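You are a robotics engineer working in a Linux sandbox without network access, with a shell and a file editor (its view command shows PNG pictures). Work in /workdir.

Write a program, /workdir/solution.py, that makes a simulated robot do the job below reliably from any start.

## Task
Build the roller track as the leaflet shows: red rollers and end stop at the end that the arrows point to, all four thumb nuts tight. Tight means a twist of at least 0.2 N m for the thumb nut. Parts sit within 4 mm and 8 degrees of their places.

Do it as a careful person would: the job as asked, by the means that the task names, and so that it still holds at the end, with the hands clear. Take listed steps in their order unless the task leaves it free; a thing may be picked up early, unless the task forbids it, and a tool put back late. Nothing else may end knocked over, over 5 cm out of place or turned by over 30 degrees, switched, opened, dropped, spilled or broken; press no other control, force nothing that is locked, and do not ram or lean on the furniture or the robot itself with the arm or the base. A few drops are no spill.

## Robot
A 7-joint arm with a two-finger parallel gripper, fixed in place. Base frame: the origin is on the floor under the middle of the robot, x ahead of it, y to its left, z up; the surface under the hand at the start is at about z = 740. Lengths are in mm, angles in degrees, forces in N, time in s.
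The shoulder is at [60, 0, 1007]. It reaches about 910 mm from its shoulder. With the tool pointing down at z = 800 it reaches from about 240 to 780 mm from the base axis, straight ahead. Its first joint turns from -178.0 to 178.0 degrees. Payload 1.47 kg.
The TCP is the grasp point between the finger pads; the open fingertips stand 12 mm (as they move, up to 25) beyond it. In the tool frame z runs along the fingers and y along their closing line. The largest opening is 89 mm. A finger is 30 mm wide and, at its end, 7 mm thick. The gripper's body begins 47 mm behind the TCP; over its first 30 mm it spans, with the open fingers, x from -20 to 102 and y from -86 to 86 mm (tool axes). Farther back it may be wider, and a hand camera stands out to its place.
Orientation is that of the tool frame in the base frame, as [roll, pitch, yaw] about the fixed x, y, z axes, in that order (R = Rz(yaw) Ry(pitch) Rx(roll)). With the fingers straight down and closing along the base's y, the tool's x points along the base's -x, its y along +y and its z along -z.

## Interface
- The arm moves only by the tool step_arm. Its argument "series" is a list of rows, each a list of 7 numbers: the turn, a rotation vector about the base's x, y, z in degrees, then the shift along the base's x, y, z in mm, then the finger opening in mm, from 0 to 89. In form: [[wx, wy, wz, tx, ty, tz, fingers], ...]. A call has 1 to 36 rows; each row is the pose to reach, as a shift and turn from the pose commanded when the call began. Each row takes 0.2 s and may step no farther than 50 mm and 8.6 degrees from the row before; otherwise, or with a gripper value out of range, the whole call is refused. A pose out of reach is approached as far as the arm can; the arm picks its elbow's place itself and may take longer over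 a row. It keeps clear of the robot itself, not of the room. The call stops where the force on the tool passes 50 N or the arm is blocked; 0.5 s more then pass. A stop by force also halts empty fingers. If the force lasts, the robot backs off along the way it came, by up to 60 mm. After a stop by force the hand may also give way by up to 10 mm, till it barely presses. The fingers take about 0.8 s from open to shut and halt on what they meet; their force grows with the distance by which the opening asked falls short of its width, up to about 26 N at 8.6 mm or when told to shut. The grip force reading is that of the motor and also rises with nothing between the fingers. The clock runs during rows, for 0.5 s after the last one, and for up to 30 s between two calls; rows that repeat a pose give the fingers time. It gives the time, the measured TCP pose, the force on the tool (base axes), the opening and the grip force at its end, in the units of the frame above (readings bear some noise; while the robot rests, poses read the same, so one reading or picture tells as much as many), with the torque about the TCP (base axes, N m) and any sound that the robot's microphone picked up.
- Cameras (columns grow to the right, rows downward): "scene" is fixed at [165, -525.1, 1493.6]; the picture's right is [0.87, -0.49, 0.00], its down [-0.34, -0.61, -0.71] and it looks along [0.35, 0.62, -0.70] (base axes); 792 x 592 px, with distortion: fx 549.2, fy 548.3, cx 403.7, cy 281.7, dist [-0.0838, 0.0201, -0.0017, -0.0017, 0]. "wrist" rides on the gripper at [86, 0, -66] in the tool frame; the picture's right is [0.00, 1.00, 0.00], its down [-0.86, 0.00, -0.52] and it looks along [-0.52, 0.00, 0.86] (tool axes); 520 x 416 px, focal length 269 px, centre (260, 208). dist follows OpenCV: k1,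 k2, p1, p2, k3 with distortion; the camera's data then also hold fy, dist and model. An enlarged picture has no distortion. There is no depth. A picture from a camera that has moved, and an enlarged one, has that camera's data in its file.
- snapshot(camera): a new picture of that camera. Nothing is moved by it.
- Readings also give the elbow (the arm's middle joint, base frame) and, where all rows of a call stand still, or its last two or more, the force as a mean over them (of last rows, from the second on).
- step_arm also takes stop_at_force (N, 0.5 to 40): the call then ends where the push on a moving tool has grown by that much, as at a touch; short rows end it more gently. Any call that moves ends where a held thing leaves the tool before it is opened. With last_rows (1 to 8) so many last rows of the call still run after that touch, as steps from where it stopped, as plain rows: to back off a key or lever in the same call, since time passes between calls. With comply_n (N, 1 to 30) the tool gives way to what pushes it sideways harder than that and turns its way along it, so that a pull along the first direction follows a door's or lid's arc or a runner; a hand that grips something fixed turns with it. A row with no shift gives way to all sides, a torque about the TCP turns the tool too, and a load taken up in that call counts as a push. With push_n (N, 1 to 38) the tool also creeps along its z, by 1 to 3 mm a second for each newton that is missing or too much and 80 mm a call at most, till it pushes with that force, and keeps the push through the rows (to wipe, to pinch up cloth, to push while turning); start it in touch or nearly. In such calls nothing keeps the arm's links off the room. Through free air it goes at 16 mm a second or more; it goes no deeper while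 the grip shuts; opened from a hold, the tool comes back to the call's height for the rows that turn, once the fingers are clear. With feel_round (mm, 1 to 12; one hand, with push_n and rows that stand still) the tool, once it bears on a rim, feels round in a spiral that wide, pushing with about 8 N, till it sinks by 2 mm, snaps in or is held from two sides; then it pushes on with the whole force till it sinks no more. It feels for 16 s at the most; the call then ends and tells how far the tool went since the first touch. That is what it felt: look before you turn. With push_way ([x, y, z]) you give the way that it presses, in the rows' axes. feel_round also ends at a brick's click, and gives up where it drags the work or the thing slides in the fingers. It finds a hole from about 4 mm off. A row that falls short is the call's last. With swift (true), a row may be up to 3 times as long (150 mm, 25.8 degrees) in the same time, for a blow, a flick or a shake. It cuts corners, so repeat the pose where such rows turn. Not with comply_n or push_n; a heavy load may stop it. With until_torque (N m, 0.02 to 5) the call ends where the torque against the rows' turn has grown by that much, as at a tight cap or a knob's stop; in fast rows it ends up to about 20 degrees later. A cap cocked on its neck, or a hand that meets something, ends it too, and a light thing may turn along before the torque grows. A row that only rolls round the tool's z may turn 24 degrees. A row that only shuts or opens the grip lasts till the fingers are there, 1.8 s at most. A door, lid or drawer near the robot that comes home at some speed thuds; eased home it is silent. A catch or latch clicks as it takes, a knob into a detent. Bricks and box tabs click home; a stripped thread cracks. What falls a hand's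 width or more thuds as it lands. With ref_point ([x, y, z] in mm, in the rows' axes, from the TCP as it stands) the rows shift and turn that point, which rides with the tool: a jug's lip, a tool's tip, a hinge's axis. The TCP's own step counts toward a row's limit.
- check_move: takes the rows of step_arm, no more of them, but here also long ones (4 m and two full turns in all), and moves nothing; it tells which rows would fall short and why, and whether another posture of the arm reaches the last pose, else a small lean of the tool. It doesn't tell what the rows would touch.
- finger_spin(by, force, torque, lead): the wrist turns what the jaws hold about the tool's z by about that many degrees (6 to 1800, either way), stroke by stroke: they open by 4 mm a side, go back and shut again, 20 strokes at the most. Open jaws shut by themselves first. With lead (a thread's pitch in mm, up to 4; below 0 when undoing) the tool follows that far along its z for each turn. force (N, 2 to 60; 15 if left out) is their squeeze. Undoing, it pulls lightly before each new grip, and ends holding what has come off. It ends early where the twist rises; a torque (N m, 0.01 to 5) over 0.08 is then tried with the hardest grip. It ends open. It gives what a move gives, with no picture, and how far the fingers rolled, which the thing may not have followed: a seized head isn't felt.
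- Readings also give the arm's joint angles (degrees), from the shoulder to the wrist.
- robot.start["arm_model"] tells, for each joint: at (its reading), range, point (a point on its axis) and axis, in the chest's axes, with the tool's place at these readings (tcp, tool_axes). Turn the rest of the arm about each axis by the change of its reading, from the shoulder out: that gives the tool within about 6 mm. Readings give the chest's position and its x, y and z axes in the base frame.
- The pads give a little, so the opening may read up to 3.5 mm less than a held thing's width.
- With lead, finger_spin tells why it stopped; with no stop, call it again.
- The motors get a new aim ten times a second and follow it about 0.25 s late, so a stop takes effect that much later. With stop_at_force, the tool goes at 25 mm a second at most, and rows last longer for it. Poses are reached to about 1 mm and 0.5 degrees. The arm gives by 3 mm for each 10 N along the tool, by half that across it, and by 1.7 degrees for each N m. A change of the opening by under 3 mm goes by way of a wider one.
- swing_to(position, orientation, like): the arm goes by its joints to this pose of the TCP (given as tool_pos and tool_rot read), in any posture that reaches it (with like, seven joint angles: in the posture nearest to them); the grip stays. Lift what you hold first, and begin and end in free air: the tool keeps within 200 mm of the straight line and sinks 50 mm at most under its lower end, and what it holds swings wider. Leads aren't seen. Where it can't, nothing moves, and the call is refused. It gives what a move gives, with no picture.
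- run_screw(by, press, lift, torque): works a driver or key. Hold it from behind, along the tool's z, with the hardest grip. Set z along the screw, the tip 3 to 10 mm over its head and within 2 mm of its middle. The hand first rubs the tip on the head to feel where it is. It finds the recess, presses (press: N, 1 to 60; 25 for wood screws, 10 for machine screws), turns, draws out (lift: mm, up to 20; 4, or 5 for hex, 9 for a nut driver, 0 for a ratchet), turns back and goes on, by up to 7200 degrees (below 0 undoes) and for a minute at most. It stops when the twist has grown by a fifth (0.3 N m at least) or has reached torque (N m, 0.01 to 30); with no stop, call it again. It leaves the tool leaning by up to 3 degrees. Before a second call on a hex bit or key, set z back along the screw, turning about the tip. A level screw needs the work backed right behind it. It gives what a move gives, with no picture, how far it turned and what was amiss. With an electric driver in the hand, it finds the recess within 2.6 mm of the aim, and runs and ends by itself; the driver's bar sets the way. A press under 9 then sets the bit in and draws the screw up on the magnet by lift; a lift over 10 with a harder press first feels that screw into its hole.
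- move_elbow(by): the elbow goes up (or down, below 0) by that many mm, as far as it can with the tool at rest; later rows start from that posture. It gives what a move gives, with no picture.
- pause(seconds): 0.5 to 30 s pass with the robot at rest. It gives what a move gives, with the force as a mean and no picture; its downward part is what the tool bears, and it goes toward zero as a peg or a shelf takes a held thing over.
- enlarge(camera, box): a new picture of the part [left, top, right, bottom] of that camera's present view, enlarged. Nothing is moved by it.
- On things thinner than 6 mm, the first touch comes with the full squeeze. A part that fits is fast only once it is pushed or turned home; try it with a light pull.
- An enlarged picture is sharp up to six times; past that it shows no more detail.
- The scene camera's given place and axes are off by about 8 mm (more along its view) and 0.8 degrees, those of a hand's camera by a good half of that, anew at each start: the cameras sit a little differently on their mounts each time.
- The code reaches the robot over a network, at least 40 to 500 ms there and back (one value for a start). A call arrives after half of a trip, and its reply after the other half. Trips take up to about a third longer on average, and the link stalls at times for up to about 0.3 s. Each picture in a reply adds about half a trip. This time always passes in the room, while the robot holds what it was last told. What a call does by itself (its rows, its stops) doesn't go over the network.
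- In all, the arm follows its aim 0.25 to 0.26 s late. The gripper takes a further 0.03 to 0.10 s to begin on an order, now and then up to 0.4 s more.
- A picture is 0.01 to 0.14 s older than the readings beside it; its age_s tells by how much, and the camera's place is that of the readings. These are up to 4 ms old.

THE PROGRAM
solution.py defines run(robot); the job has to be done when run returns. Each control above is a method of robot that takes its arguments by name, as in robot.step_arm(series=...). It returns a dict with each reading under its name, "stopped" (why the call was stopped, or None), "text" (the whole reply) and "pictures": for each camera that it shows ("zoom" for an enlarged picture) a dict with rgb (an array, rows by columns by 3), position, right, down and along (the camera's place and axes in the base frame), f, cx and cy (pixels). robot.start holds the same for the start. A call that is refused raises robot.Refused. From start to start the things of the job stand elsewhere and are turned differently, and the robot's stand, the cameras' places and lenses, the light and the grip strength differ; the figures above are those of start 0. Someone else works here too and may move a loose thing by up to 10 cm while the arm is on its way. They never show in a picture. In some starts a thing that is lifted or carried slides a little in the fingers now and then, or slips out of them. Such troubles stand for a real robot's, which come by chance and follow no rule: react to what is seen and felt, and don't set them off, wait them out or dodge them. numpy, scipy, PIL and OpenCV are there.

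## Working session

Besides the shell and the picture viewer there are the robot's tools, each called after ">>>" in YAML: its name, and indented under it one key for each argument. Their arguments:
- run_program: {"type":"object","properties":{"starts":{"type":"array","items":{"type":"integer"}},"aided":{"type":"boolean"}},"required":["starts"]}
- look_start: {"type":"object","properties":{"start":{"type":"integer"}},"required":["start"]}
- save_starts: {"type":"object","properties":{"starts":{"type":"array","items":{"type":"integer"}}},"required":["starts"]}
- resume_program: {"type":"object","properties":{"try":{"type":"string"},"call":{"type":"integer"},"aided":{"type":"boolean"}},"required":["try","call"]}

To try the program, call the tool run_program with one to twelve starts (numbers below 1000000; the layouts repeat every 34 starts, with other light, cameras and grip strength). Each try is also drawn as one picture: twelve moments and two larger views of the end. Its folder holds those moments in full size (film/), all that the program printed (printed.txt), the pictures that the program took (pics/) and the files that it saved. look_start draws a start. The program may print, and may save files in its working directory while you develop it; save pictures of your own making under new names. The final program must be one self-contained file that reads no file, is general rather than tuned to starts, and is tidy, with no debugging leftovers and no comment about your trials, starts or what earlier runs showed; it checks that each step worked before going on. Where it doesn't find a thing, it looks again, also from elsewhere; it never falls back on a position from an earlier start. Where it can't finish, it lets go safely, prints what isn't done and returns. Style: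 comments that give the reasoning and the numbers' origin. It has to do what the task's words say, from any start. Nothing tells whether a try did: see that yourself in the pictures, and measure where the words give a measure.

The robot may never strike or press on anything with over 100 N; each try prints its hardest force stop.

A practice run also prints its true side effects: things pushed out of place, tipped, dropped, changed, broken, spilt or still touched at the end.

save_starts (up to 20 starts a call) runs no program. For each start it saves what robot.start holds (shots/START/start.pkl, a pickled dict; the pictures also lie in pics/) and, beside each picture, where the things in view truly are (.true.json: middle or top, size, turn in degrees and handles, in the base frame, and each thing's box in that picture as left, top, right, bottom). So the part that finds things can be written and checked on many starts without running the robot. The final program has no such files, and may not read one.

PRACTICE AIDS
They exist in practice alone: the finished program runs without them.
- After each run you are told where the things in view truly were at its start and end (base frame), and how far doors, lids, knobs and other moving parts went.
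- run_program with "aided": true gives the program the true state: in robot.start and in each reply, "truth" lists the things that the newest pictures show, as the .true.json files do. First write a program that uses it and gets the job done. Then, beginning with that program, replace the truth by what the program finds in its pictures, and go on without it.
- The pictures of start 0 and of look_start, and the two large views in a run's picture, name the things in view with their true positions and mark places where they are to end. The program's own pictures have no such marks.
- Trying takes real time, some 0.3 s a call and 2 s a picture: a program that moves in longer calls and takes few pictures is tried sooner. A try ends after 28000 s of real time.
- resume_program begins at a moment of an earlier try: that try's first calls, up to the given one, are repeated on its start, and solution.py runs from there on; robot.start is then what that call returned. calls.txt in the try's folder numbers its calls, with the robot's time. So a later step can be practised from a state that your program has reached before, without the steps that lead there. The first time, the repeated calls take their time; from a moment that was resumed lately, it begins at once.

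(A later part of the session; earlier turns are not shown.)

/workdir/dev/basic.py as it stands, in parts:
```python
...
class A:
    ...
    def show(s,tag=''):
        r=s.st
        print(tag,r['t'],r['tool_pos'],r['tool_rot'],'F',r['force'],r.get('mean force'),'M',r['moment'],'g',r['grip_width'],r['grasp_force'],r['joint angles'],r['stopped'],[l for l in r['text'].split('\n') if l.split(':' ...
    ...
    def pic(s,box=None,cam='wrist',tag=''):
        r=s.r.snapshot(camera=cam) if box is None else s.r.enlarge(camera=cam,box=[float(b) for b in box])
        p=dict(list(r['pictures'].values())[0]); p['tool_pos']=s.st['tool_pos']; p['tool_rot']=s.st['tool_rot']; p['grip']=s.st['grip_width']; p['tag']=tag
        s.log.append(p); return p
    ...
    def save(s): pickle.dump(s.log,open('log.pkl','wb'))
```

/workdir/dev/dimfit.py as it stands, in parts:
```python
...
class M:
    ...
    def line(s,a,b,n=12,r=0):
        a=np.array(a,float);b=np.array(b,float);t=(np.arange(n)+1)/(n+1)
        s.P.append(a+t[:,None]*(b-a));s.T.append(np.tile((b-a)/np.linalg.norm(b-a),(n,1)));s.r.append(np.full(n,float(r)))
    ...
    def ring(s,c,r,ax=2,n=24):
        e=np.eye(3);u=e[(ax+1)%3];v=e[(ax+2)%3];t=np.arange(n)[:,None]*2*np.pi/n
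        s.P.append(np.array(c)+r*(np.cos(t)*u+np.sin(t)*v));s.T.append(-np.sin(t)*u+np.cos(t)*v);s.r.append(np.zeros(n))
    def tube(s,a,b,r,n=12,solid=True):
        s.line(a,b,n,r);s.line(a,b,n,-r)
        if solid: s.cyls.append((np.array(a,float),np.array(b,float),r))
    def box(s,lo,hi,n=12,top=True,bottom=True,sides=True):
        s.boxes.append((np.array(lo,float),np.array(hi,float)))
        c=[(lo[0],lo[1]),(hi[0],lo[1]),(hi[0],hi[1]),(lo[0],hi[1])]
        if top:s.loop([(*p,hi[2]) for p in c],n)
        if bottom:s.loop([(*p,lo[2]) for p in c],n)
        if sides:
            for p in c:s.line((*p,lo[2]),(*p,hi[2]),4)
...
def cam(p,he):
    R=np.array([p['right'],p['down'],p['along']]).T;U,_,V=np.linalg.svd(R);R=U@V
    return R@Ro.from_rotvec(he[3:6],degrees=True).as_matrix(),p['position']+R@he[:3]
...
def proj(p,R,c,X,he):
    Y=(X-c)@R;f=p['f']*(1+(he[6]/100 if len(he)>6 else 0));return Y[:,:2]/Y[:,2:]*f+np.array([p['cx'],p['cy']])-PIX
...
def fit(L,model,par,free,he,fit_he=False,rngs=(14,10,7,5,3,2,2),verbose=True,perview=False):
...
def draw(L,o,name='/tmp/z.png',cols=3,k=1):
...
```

```bash
cd /workdir; cat > /tmp/t3.py <<'EOF'
import sys; sys.path.insert(0,'/workdir/dev')
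from dimfit import *
L=pickle.load(open('/workdir/runs/004_start0/log.pkl','rb'))
_,he=pickle.load(open('/tmp/he.pkl','rb'))
sel=lambda t:[p for p in L if p['tag']==t]
def rail(q):
    m=M();w=q['W']/2;h=q['H'];l=q['L']/2;nw=q['nw']/2
    m.box((-l,-w,0),(l,w,h-q['nd']),top=False,sides=False,n=40)
    xs=[-l]+[(i-3.5)*q['p']+s*nw for i in range(8) for s in(-1,1)]+[l]
    for a,b in zip(xs[::2],xs[1::2]): m.box((a,-w,0),(b,w,h),bottom=False,sides=False,n=5)
    for i in range(8):
        for s in(-1,1): m.line(((i-3.5)*q['p']-nw,s*w,h-q['nd']),((i-3.5)*q['p']+nw,s*w,h-q['nd']),3)
    for s in(-1,1): m.ring((s*q['hx'],0,h),q['hr'])
    return m
def bar(q):
    m=M();w=q['W']/2;h=q['H'];l=q['L']/2
    m.box((-l,-w,0),(l,w,h),n=30)
    for s in(-1,1):
        m.ring((s*q['hx'],0,h),q['hr']);m.tube((s*q['px'],0,h),(s*q['px'],0,h+8),q['pr'])
    return m
def stop(q):
    m=M();w=q['W']/2;h=q['H'];l=q['L']/2;m.box((-l,-w,0),(l,w,h),n=20);return m
def bridge(q):
    m=M();w=q['W']/2;h=q['H'];l=q['L']/2;m.box((-l,-w,h-q['t']),(l,w,h),n=20,bottom=False);m.ring((0,0,h),q['hr']);m.ring((0,0,h-q['t']),q['hr'])
    for s in(-1,1):
        m.line((-q['li'],s*w,h-q['t']),(q['li'],s*w,h-q['t']));a,b=sorted((s*q['li'],s*q['lo']));m.box((a,-q['lw'],0),(b,q['lw'],h-q['t']),top=False,n=6)
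    return m
def nut(q):
    m=M();m.tube((0,0,q['h0']),(0,0,q['H']),q['r'],n=5);m.ring((0,0,q['H']),q['r'],n=48);m.ring((0,0,q['h0']),q['r'],n=48);m.ring((0,0,q['H']),q['hr']);return m
def roller(q):
    m=M();m.tube((-q['l']+2,0,0),(q['l']-2,0,0),q['r'],n=20)
    for s in(-1,1):
        m.ring((s*q['l'],0,0),q['re'],0);m.tube((s*q['l'],0,0),(s*q['a'],0,0),q['ar'],n=5);m.ring((s*q['a'],0,0),q['ar'],0,12)
    return m
Ls=[];os_=[]
def go(V,model,par,show,rngs=(6,5,3,2,2),fixed=('z',)):
    print(model.__name__);par,_,o=fit(V,model,par,[k for k in par if k not in fixed],he,rngs=rngs)
    for s in show: Ls.append(V[s]);os_.append(o[s])
go(sel('railz'),rail,dict(x=565,y=324,z=740,yaw=2,L=320,W=18,H=30,nw=9,nd=10,p=34,hx=68,hr=5),[0])
go(sel('railz'),rail,dict(x=550,y=369,z=740,yaw=0,L=320,W=18,H=30,nw=9,nd=10,p=34,hx=68,hr=5),[])
go(sel('railz'),bar,dict(x=589,y=420,z=740,yaw=-1,L=320,W=18,H=15,hx=68,hr=5,px=150,pr=4),[4])
go(sel('railz'),bar,dict(x=551,y=488,z=740,yaw=-1,L=320,W=18,H=15,hx=68,hr=5,px=150,pr=4),[])
go(sel('bridgez'),stop,dict(x=385,y=-31,z=740,yaw=-86,L=112,W=20,H=20),[])
go(sel('bridgez'),bridge,dict(x=458,y=-55,z=740,yaw=119,L=112,W=28,H=50,t=8,hr=9,li=38,lo=56,lw=12),[0])
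go(sel('nutsz'),nut,dict(x=497,y=264,z=740,yaw=0,H=30,h0=10,r=12,hr=3),[0],fixed=('z','yaw'))
# nut seeds
p=sel('nutsz')[0];R,c=cam(p,he)
for k,uv in enumerate(((368,561),(351,719),(163,615))):
    d=R@[(uv[0]+.5-p['cx'])/p['f'],(uv[1]-416+.5-p['cy'])/p['f'],1];X=c+d*(754-c[2])/d[2]
    go(sel('nutsz'),nut,dict(x=X[0],y=X[1],z=740,yaw=0,H=14,h0=3,r=12,hr=4),[2] if k==2 else [],fixed=('z','yaw'))
go(sel('rackz'),roller,dict(x=505,y=-242,z=759,yaw=105,l=35,r=11,re=10,a=51,ar=3),[0],fixed=())
go(sel('rackz'),roller,dict(x=465,y=-252,z=759,yaw=105,l=35,r=11,re=10,a=51,ar=3),[],fixed=())
draw(Ls,os_)
EOF
python3 /tmp/t3.py | grep -v '^he'
```

```text
rail
{'x': 564.84, 'y': 324.98, 'yaw': 2.25, 'L': 319.52, 'W': 17.82, 'H': 29.66, 'nw': 9.83, 'nd': 12.17, 'p': 34.32, 'hx': 68.11, 'hr': 4.8}
rail
{'x': 549.97, 'y': 369.5, 'yaw': 0.2, 'L': 319.31, 'W': 17.71, 'H': 29.8, 'nw': 10.22, 'nd': 12.02, 'p': 34.21, 'hx': 68.03, 'hr': 4.81}
bar
{'x': 588.94, 'y': 420.77, 'yaw': -1.0, 'L': 319.39, 'W': 17.2, 'H': 15.89, 'hx': 68.03, 'hr': 4.6, 'px': 148.92, 'pr': 3.19}
bar
{'x': 550.21, 'y': 488.49, 'yaw': -0.46, 'L': 319.55, 'W': 17.31, 'H': 16.12, 'hx': 68.07, 'hr': 4.59, 'px': 148.03, 'pr': 3.87}
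stop
{'x': 384.55, 'y': -30.78, 'yaw': -85.54, 'L': 111.39, 'W': 19.61, 'H': 19.54}
bridge
{'x': 457.6, 'y': -54.35, 'yaw': 119.13, 'L': 111.62, 'W': 27.68, 'H': 49.54, 't': 9.36, 'hr': 8.57, 'li': 38.24, 'lo': 55.91, 'lw': 13.58}
nut
{'x': 496.32, 'y': 265.24, 'H': 29.17, 'h0': 10.45, 'r': 11.78, 'hr': 2.58}
nut
{'x': 401.67, 'y': 184.34, 'H': 15.75, 'h0': 6.23, 'r': 12.71, 'hr': 4.21}
nut
{'x': 400.44, 'y': 270.72, 'H': 15.82, 'h0': 5.85, 'r': 12.66, 'hr': 4.18}
nut
{'x': 488.97, 'y': 211.0, 'H': 15.78, 'h0': 6.3, 'r': 12.8, 'hr': 4.26}
roller
{'x': 505.36, 'y': -241.4, 'z': 759.61, 'yaw': 104.93, 'l': 35.69, 'r': 10.92, 're': 8.64, 'a': 50.26, 'ar': 2.75}
roller
{'x': 464.65, 'y': -251.68, 'z': 759.25, 'yaw': 104.89, 'l': 35.49, 'r': 10.99, 're': 10.81, 'a': 50.94, 'ar': 2.88}
```

View /tmp/z.png

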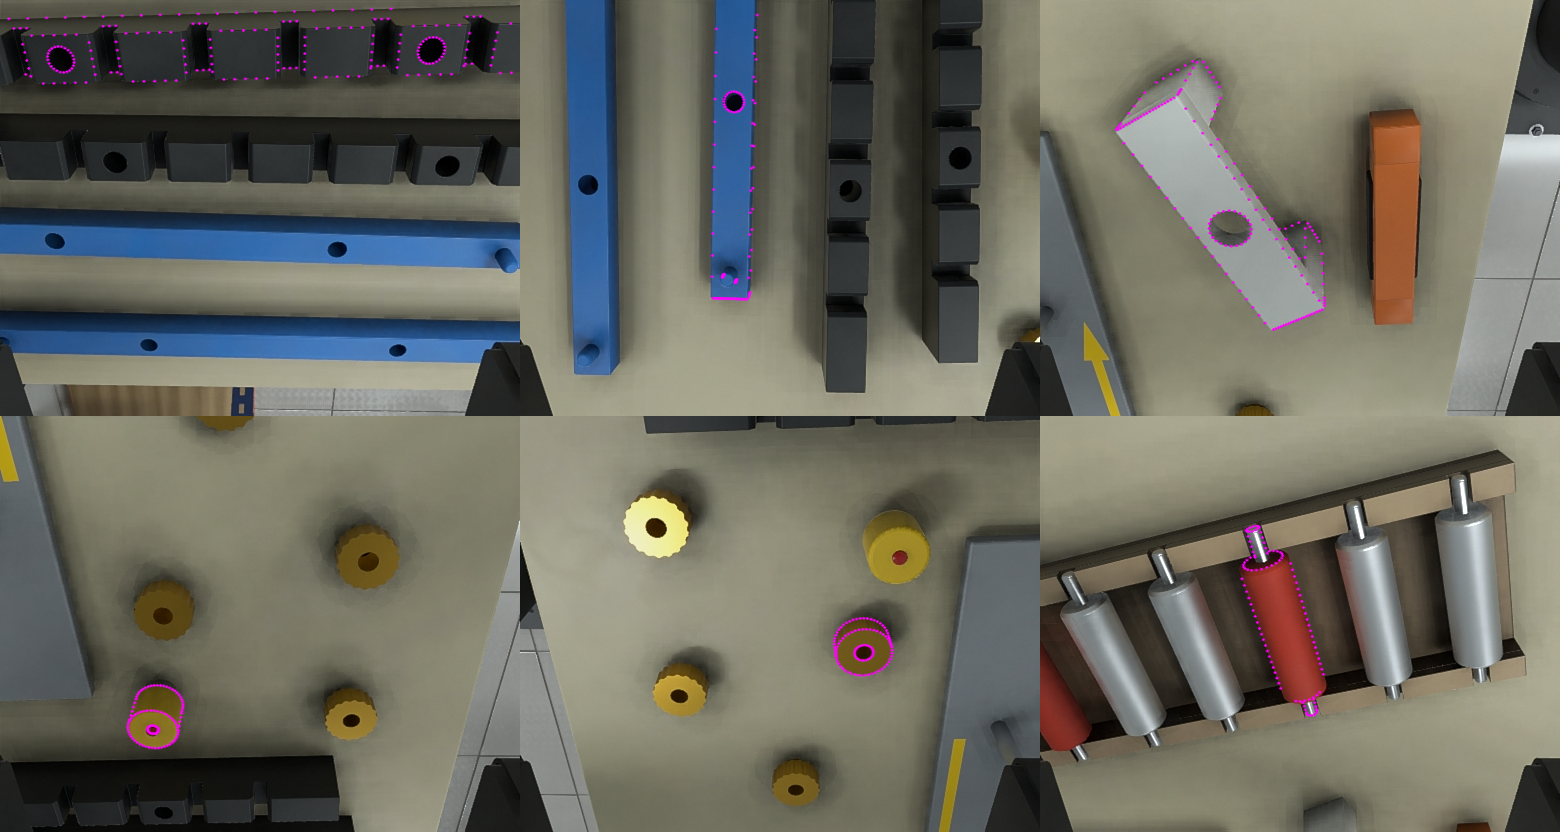

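```bash
cd /workdir; cat > /tmp/t4.py <<'EOF'
import sys; sys.path.insert(0,'/workdir/dev')
from dimfit import *
L=pickle.load(open('/workdir/runs/004_start0/log.pkl','rb'))
_,he=pickle.load(open('/tmp/he.pkl','rb'))
d=[]
for p in L:
    R=Ro.from_euler('xyz',p['tool_rot'],degrees=True).as_matrix();Rc,c=cam(p,np.zeros(6))
    d.append([*(R.T@(c-p['tool_pos'])),*Ro.from_matrix(R.T@Rc).as_euler('zyx',degrees=True)])
d=np.array(d);print(d.mean(0),d.std(0), d[-8:].mean(0), d[-8:].std(0))
np.set_printoptions(precision=4);print(d.mean(0))
Rm=Ro.from_euler('zyx',d.mean(0)[3:],degrees=True).as_matrix();print(Rm)
F=L[-8:];ims=[]
for p,tip in zip(F,(12.3,21.2,24,24.9,25.2,25.2,24.9,24.5)):
    q=dict(p,right=Rm[:,0],down=Rm[:,1],along=Rm[:,2],position=d.mean(0)[:3]);R,c=cam(q,he);g=p['grip']/2
    im=cv2.resize((255*(p['rgb']/255)**.5).astype('u1'),None,fx=3,fy=3,interpolation=cv2.INTER_CUBIC)
    for s in(1,):
        X=np.array([(x,s*y,z) for x in(-15,15) for y in(g,g+7) for z in(tip,tip-20,tip-40)])
        for uv in proj(q,R,c,X,he): cv2.circle(im,tuple(np.int32((uv+.5)*3)),3,(255,0,255),-1)
    ims.append(im[680:,740:])
cv2.imwrite('/tmp/z.png',np.vstack([np.hstack([ims[0],ims[2]]),np.hstack([ims[4],ims[7]])])[...,::-1])
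# leaflet from scene zoom
import json
p=json.load(open('/workdir/runs/001_start0/pics/001_zoom.json'));p={k:np.array(v) if isinstance(v,list) else v for k,v in p.items()}
R,c=cam(p,np.zeros(6));ray=lambda u,v:R@[(u-p['cx'])/p['f'],(v-p['cy'])/p['f'],1]
at=lambda u,v,z:c+ray(u,v)*(z-c[2])/ray(u,v)[2]
A,B=at(128,305,740),at(402,563,740);print(A,B,np.linalg.norm(A-B),at(566,486,740), 'base corner',at(320,557,750),at(93,342,750))
e=(B-A)/np.linalg.norm(B-A)
for P,uv in((A,(276,30)),(B,(636,252))):
    r=ray(*uv);X=c+r*((P-c)@e)/(r@e);print(X,X-P,np.linalg.norm(X-P))
for z in(900,930,950,970):print(z,at(207,50,z),np.linalg.norm(at(207,50,z)-at(111,52,z)))
print(at(110,200,742))
EOF
python3 /tmp/t4.py
```

```text
[ 86.31  -0.13 -66.35  89.96 -31.13  -0.01] [0.34 0.32 0.23 0.06 0.05 0.06] [ 86.28  -0.34 -66.26  89.99 -31.13   0.05] [0.08 0.12 0.11 0.01 0.03 0.01]
[ 86.3136  -0.1315 -66.353   89.9648 -31.1306  -0.0102]
[[ 0.0005 -0.856  -0.517 ]
 [ 1.      0.0005  0.0002]
 [ 0.0001 -0.517   0.856 ]]
[769.2492 303.1237 740.    ] [ 772.3971 -108.6118  740.    ] 411.7475453644924 [ 962.1563 -110.7418  740.    ] base corner [709.6654 -76.0759 750.    ] [697.1452 257.7045 750.    ]
[ 912.8104  304.2212 1003.623 ] [143.5611   1.0976 263.623 ] 300.1801273062729
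[ 917.9227 -107.4993  999.0965] [145.5257   1.1126 259.0965] 297.16991677079244
900 [973.1905 476.6443 900.    ] 106.12166932269943
930 [932.3453 426.017  930.    ] 100.75837740949017
950 [905.1151 392.2655 950.    ] 97.1828494673507
970 [877.885 358.514 970.   ] 93.60732152521132
[860.9155 481.6996 742.    ]
```

View /tmp/z.png

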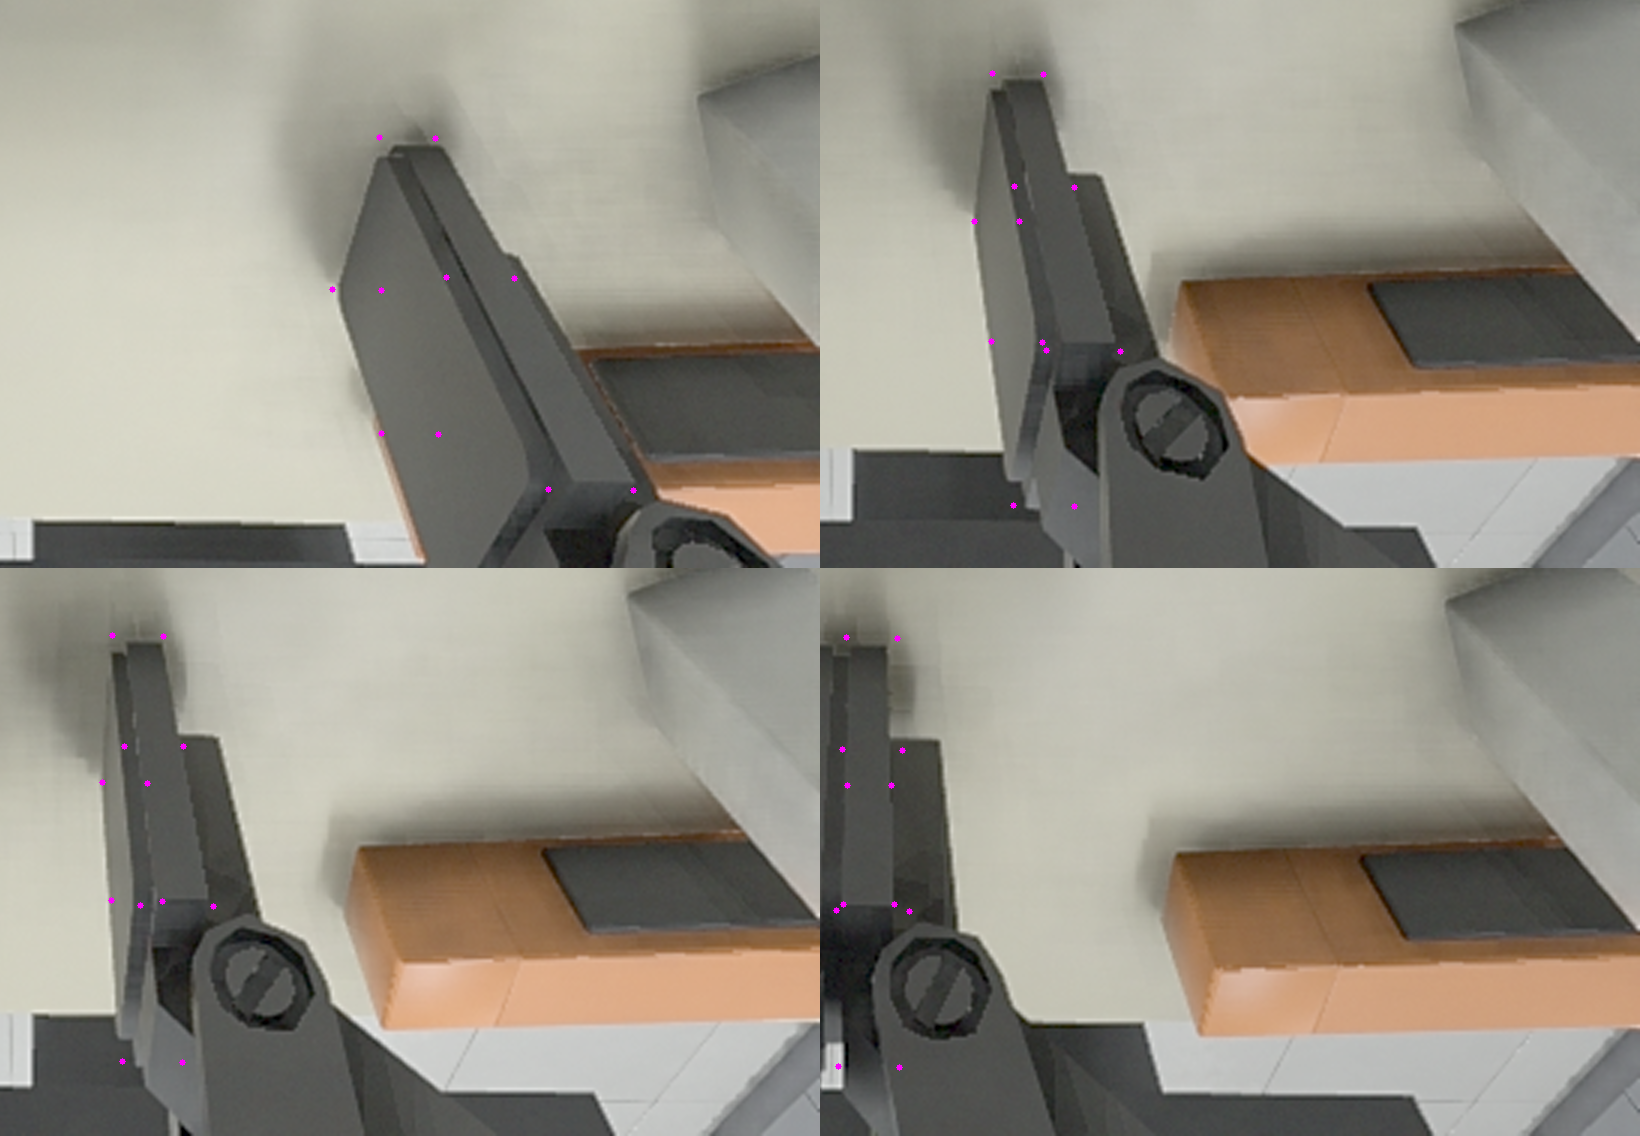

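```bash
cd /workdir; mkdir -p src
cat > src/p1_geom.py <<'EOF'
import cv2
import numpy as np
from scipy.spatial.transform import Rotation


def frame(at=(0, 0, 0), turn=(0, 0, 0)):
    """A 4 x 4 pose from a place and a rotation vector in degrees."""
    pose = np.eye(4)
    pose[:3, :3] = Rotation.from_rotvec(np.array(turn, float), degrees=True).as_matrix()
    pose[:3, 3] = at
    return pose


def flat(x, y, z, yaw=0.0):
    return frame((x, y, z), (0, 0, yaw))


def inv(pose):
    return np.linalg.inv(pose)


def apply(pose, points):
    return np.asarray(points, float) @ pose[:3, :3].T + pose[:3, 3]


def turn_of(pose):
    return Rotation.from_matrix(pose[:3, :3]).as_rotvec(degrees=True)


def yaw_of(pose):
    return np.degrees(np.arctan2(pose[1, 0], pose[0, 0]))


def raised(pose, by):
    return flat(0, 0, by) @ pose


def gap(a, b):
    """Distance (mm) and angle (degrees) between two poses."""
    return np.linalg.norm(a[:3, 3] - b[:3, 3]), np.linalg.norm(turn_of(inv(a) @ b))


DOWN = frame(turn=(180, 0, 0))
MOUNT = frame((86.3, 0, -66.35), (0, -31.15, 0)) @ frame(turn=(0, 0, 90))


class Kinematics:
    def __init__(self, start):
        model = start["arm_model"]
        chest = np.eye(4)
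        chest[:3, :3] = np.array(start["chest axes"]).T
        chest[:3, 3] = start["chest position"]
        self.at = np.array(model["at"])
        self.range = np.array(model["range"])
        self.points = apply(chest, model["point"])
        axes = np.array(model["axis"]) @ chest[:3, :3].T
        self.axes = axes / np.linalg.norm(axes, axis=1)[:, None]
        self.tool = np.eye(4)
        self.tool[:3, :3] = Rotation.from_matrix(chest[:3, :3] @ np.array(model["tool_axes"]).T).as_matrix()
        self.tool[:3, 3] = apply(chest, model["tcp"])
        self.shoulder = self.points[1]

    def forward(self, joints):
        turns = Rotation.from_rotvec(self.axes * (joints - self.at)[:, None], degrees=True).as_matrix()
        R, t = np.eye(3), np.zeros(3)
        axes, points = np.empty((7, 3)), np.empty((7, 3))
        for i, (turn, point) in enumerate(zip(turns, self.points)):
            axes[i], points[i] = R @ self.axes[i], R @ point + t
            R = R @ turn
            t = points[i] - R @ point
        pose = np.eye(4)
        pose[:3, :3], pose[:3, 3] = R @ self.tool[:3, :3], R @ self.tool[:3, 3] + t
        return pose, axes, points

    def posture(self, pose, stretch=42.0):
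        x, y = pose[:2, 3] - self.shoulder[:2]
        bearing = np.degrees(np.arctan2(y, x))
        joints = np.array([bearing, 15, 0, 95, 0, 70, (bearing - yaw_of(pose) + 180) % 360 - 180])
        used = [0, 1, 3, 4, 5, 6]
        for _ in range(40):
            now, axes, points = self.forward(joints)
            error = np.r_[pose[:3, 3] - now[:3, 3], 200 * np.radians(turn_of(pose @ inv(now)))]
            if np.abs(error).max() < 0.2:
                joints[6] = (joints[6] + 180) % 360 - 180
                inside = (joints > self.range[:, 0] + 12) & (joints < self.range[:, 1] - 12)
                return joints if inside.all() and joints[3] >= stretch else None
            J = np.c_[np.cross(axes, now[:3, 3] - points), 200 * axes].T[:, used]
            step = np.degrees(np.linalg.solve(J.T @ J + 25 * np.eye(6), J.T @ error))
            joints[used] += step * min(1, 25 / np.abs(step).max())
            if joints[3] < stretch - 14:
                return None
        return None


def aimed(point, yaw, distance, slant):
    """Tool pose whose camera looks at a point, slant degrees off the vertical."""
    camera = flat(*point, yaw) @ frame(turn=(0, slant - 31.15, 0)) @ DOWN @ frame(turn=turn_of(MOUNT)) @ frame((0, 0, -distance))
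    return camera @ inv(MOUNT)
EOF
cat > solution.py <<'EOF'
import sys; sys.path[:0]=['/workdir/dev','/workdir/src']
from basic import *
from p1_geom import *
def run(robot):
    a=A(robot);k=Kinematics(robot.start);a.g=0
    def swing(T):
        q=k.posture(T)
        if q is None: print('no ik',T[:3,3]);return False
        a.st=robot.swing_to(position=T[:3,3].tolist(),orientation=Ro.from_matrix(T[:3,:3]).as_euler('xyz',degrees=True).tolist(),like=q.tolist());a.show('swing %s'%np.round(q));return True
    tr={}
    for y in (330,0,-330):
        swing(aimed((570,y,740),0,470,0))
        if y==330: a.go(g=30)
        a.pic(tag='survey')
        for t in robot.snapshot(camera='scene')['truth'] if y!=0 else []: tr[(t['name'],tuple(t['centre']))]=t
    b=[t for t in tr.values() if t['name']=='track base'][0];c=(*b['centre'][:2],750)
    for yaw,d,s in((-90,330,5),(-110,220,35),(0,260,-5),(110,220,35),(90,330,5)):
        if swing(aimed(c,yaw,d,s)): a.pic(tag='base');a.pic([130,104,390,312],tag='basez')
    a.log.append(list(tr.values()))
    a.save()
EOF
python3 - <<'EOF'
import sys; sys.path[:0]=['/workdir/src']
from p1_geom import *
import pickle,time
np.set_printoptions(precision=2,suppress=True)
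k=Kinematics(pickle.load(open('/workdir/shots/0/start.pkl','rb')))
print(MOUNT)
for y in(330,0,-330):
    T=aimed((570,y,740),0,470,0);print(T[:3,3],(T@MOUNT)[:3,2],k.posture(T))
t=time.time()
for yaw,d,s in((-90,330,5),(-110,220,35),(0,260,-5),(110,220,35),(90,330,5)):
    T=aimed((731,16,750),yaw,d,s);print(T[:3,3],T[:3,2],(T@MOUNT)[:3,2],k.posture(T))
print(time.time()-t)
for x in (760,770,775,780,784): print(x,k.posture(flat(x,0,780)@DOWN,25))
EOF
```

```text
[[  0.    -0.86  -0.52  86.3 ]
 [  1.     0.     0.     0.  ]
 [  0.    -0.52   0.86 -66.35]
 [  0.     0.     0.     1.  ]]
[ 530.46  330.   1108.58] [ 0. -0. -1.] [ 41.73   0.41   0.   102.99 -24.85  54.96  52.22]
[ 530.46    0.   1108.58] [ 0. -0. -1.] [  0.03 -24.38   0.   129.61  -0.    43.61   0.01]
[ 530.46 -330.   1108.58] [ 0. -0. -1.] [-41.68   0.41   0.   103.    24.85  54.96 -52.21]
[731.    35.46 981.15] [-0.   -0.44 -0.9 ] [-0.    0.09 -1.  ] None
[718.82 -17.48 869.81] [ 0.02  0.06 -1.  ] [ 0.2   0.54 -0.82] [ -2.66  41.96   0.    73.14   4.09  63.8  105.55]
[677.79  16.   904.53] [ 0.59 -0.   -0.81] [ 0.09 -0.   -1.  ] [  0.81  16.38   0.   123.95  -7.02   3.54   7.64]
[718.82  49.48 869.81] [ 0.02 -0.06 -1.  ] [ 0.2  -0.54 -0.82] [   5.51   42.54    0.     72.12   -4.14   64.42 -102.76]
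[731.    -3.46 981.15] [ 0.    0.44 -0.9 ] [ 0.   -0.09 -1.  ] [  -9.49   49.6     0.     44.66   25.76   90.33 -100.41]
0.009361982345581055
760 [ 0.03 60.81  0.   54.66 -0.01 64.52  0.01]
770 [ 0.03 64.78  0.   47.41 -0.01 67.8   0.01]
775 [ 0.03 67.36  0.   42.68 -0.01 69.95  0.01]
780 [ 0.03 70.64  0.   36.66 -0.01 72.69  0.01]
784 [ 0.03 75.2   0.   28.26 -0.01 76.52  0.01]
```

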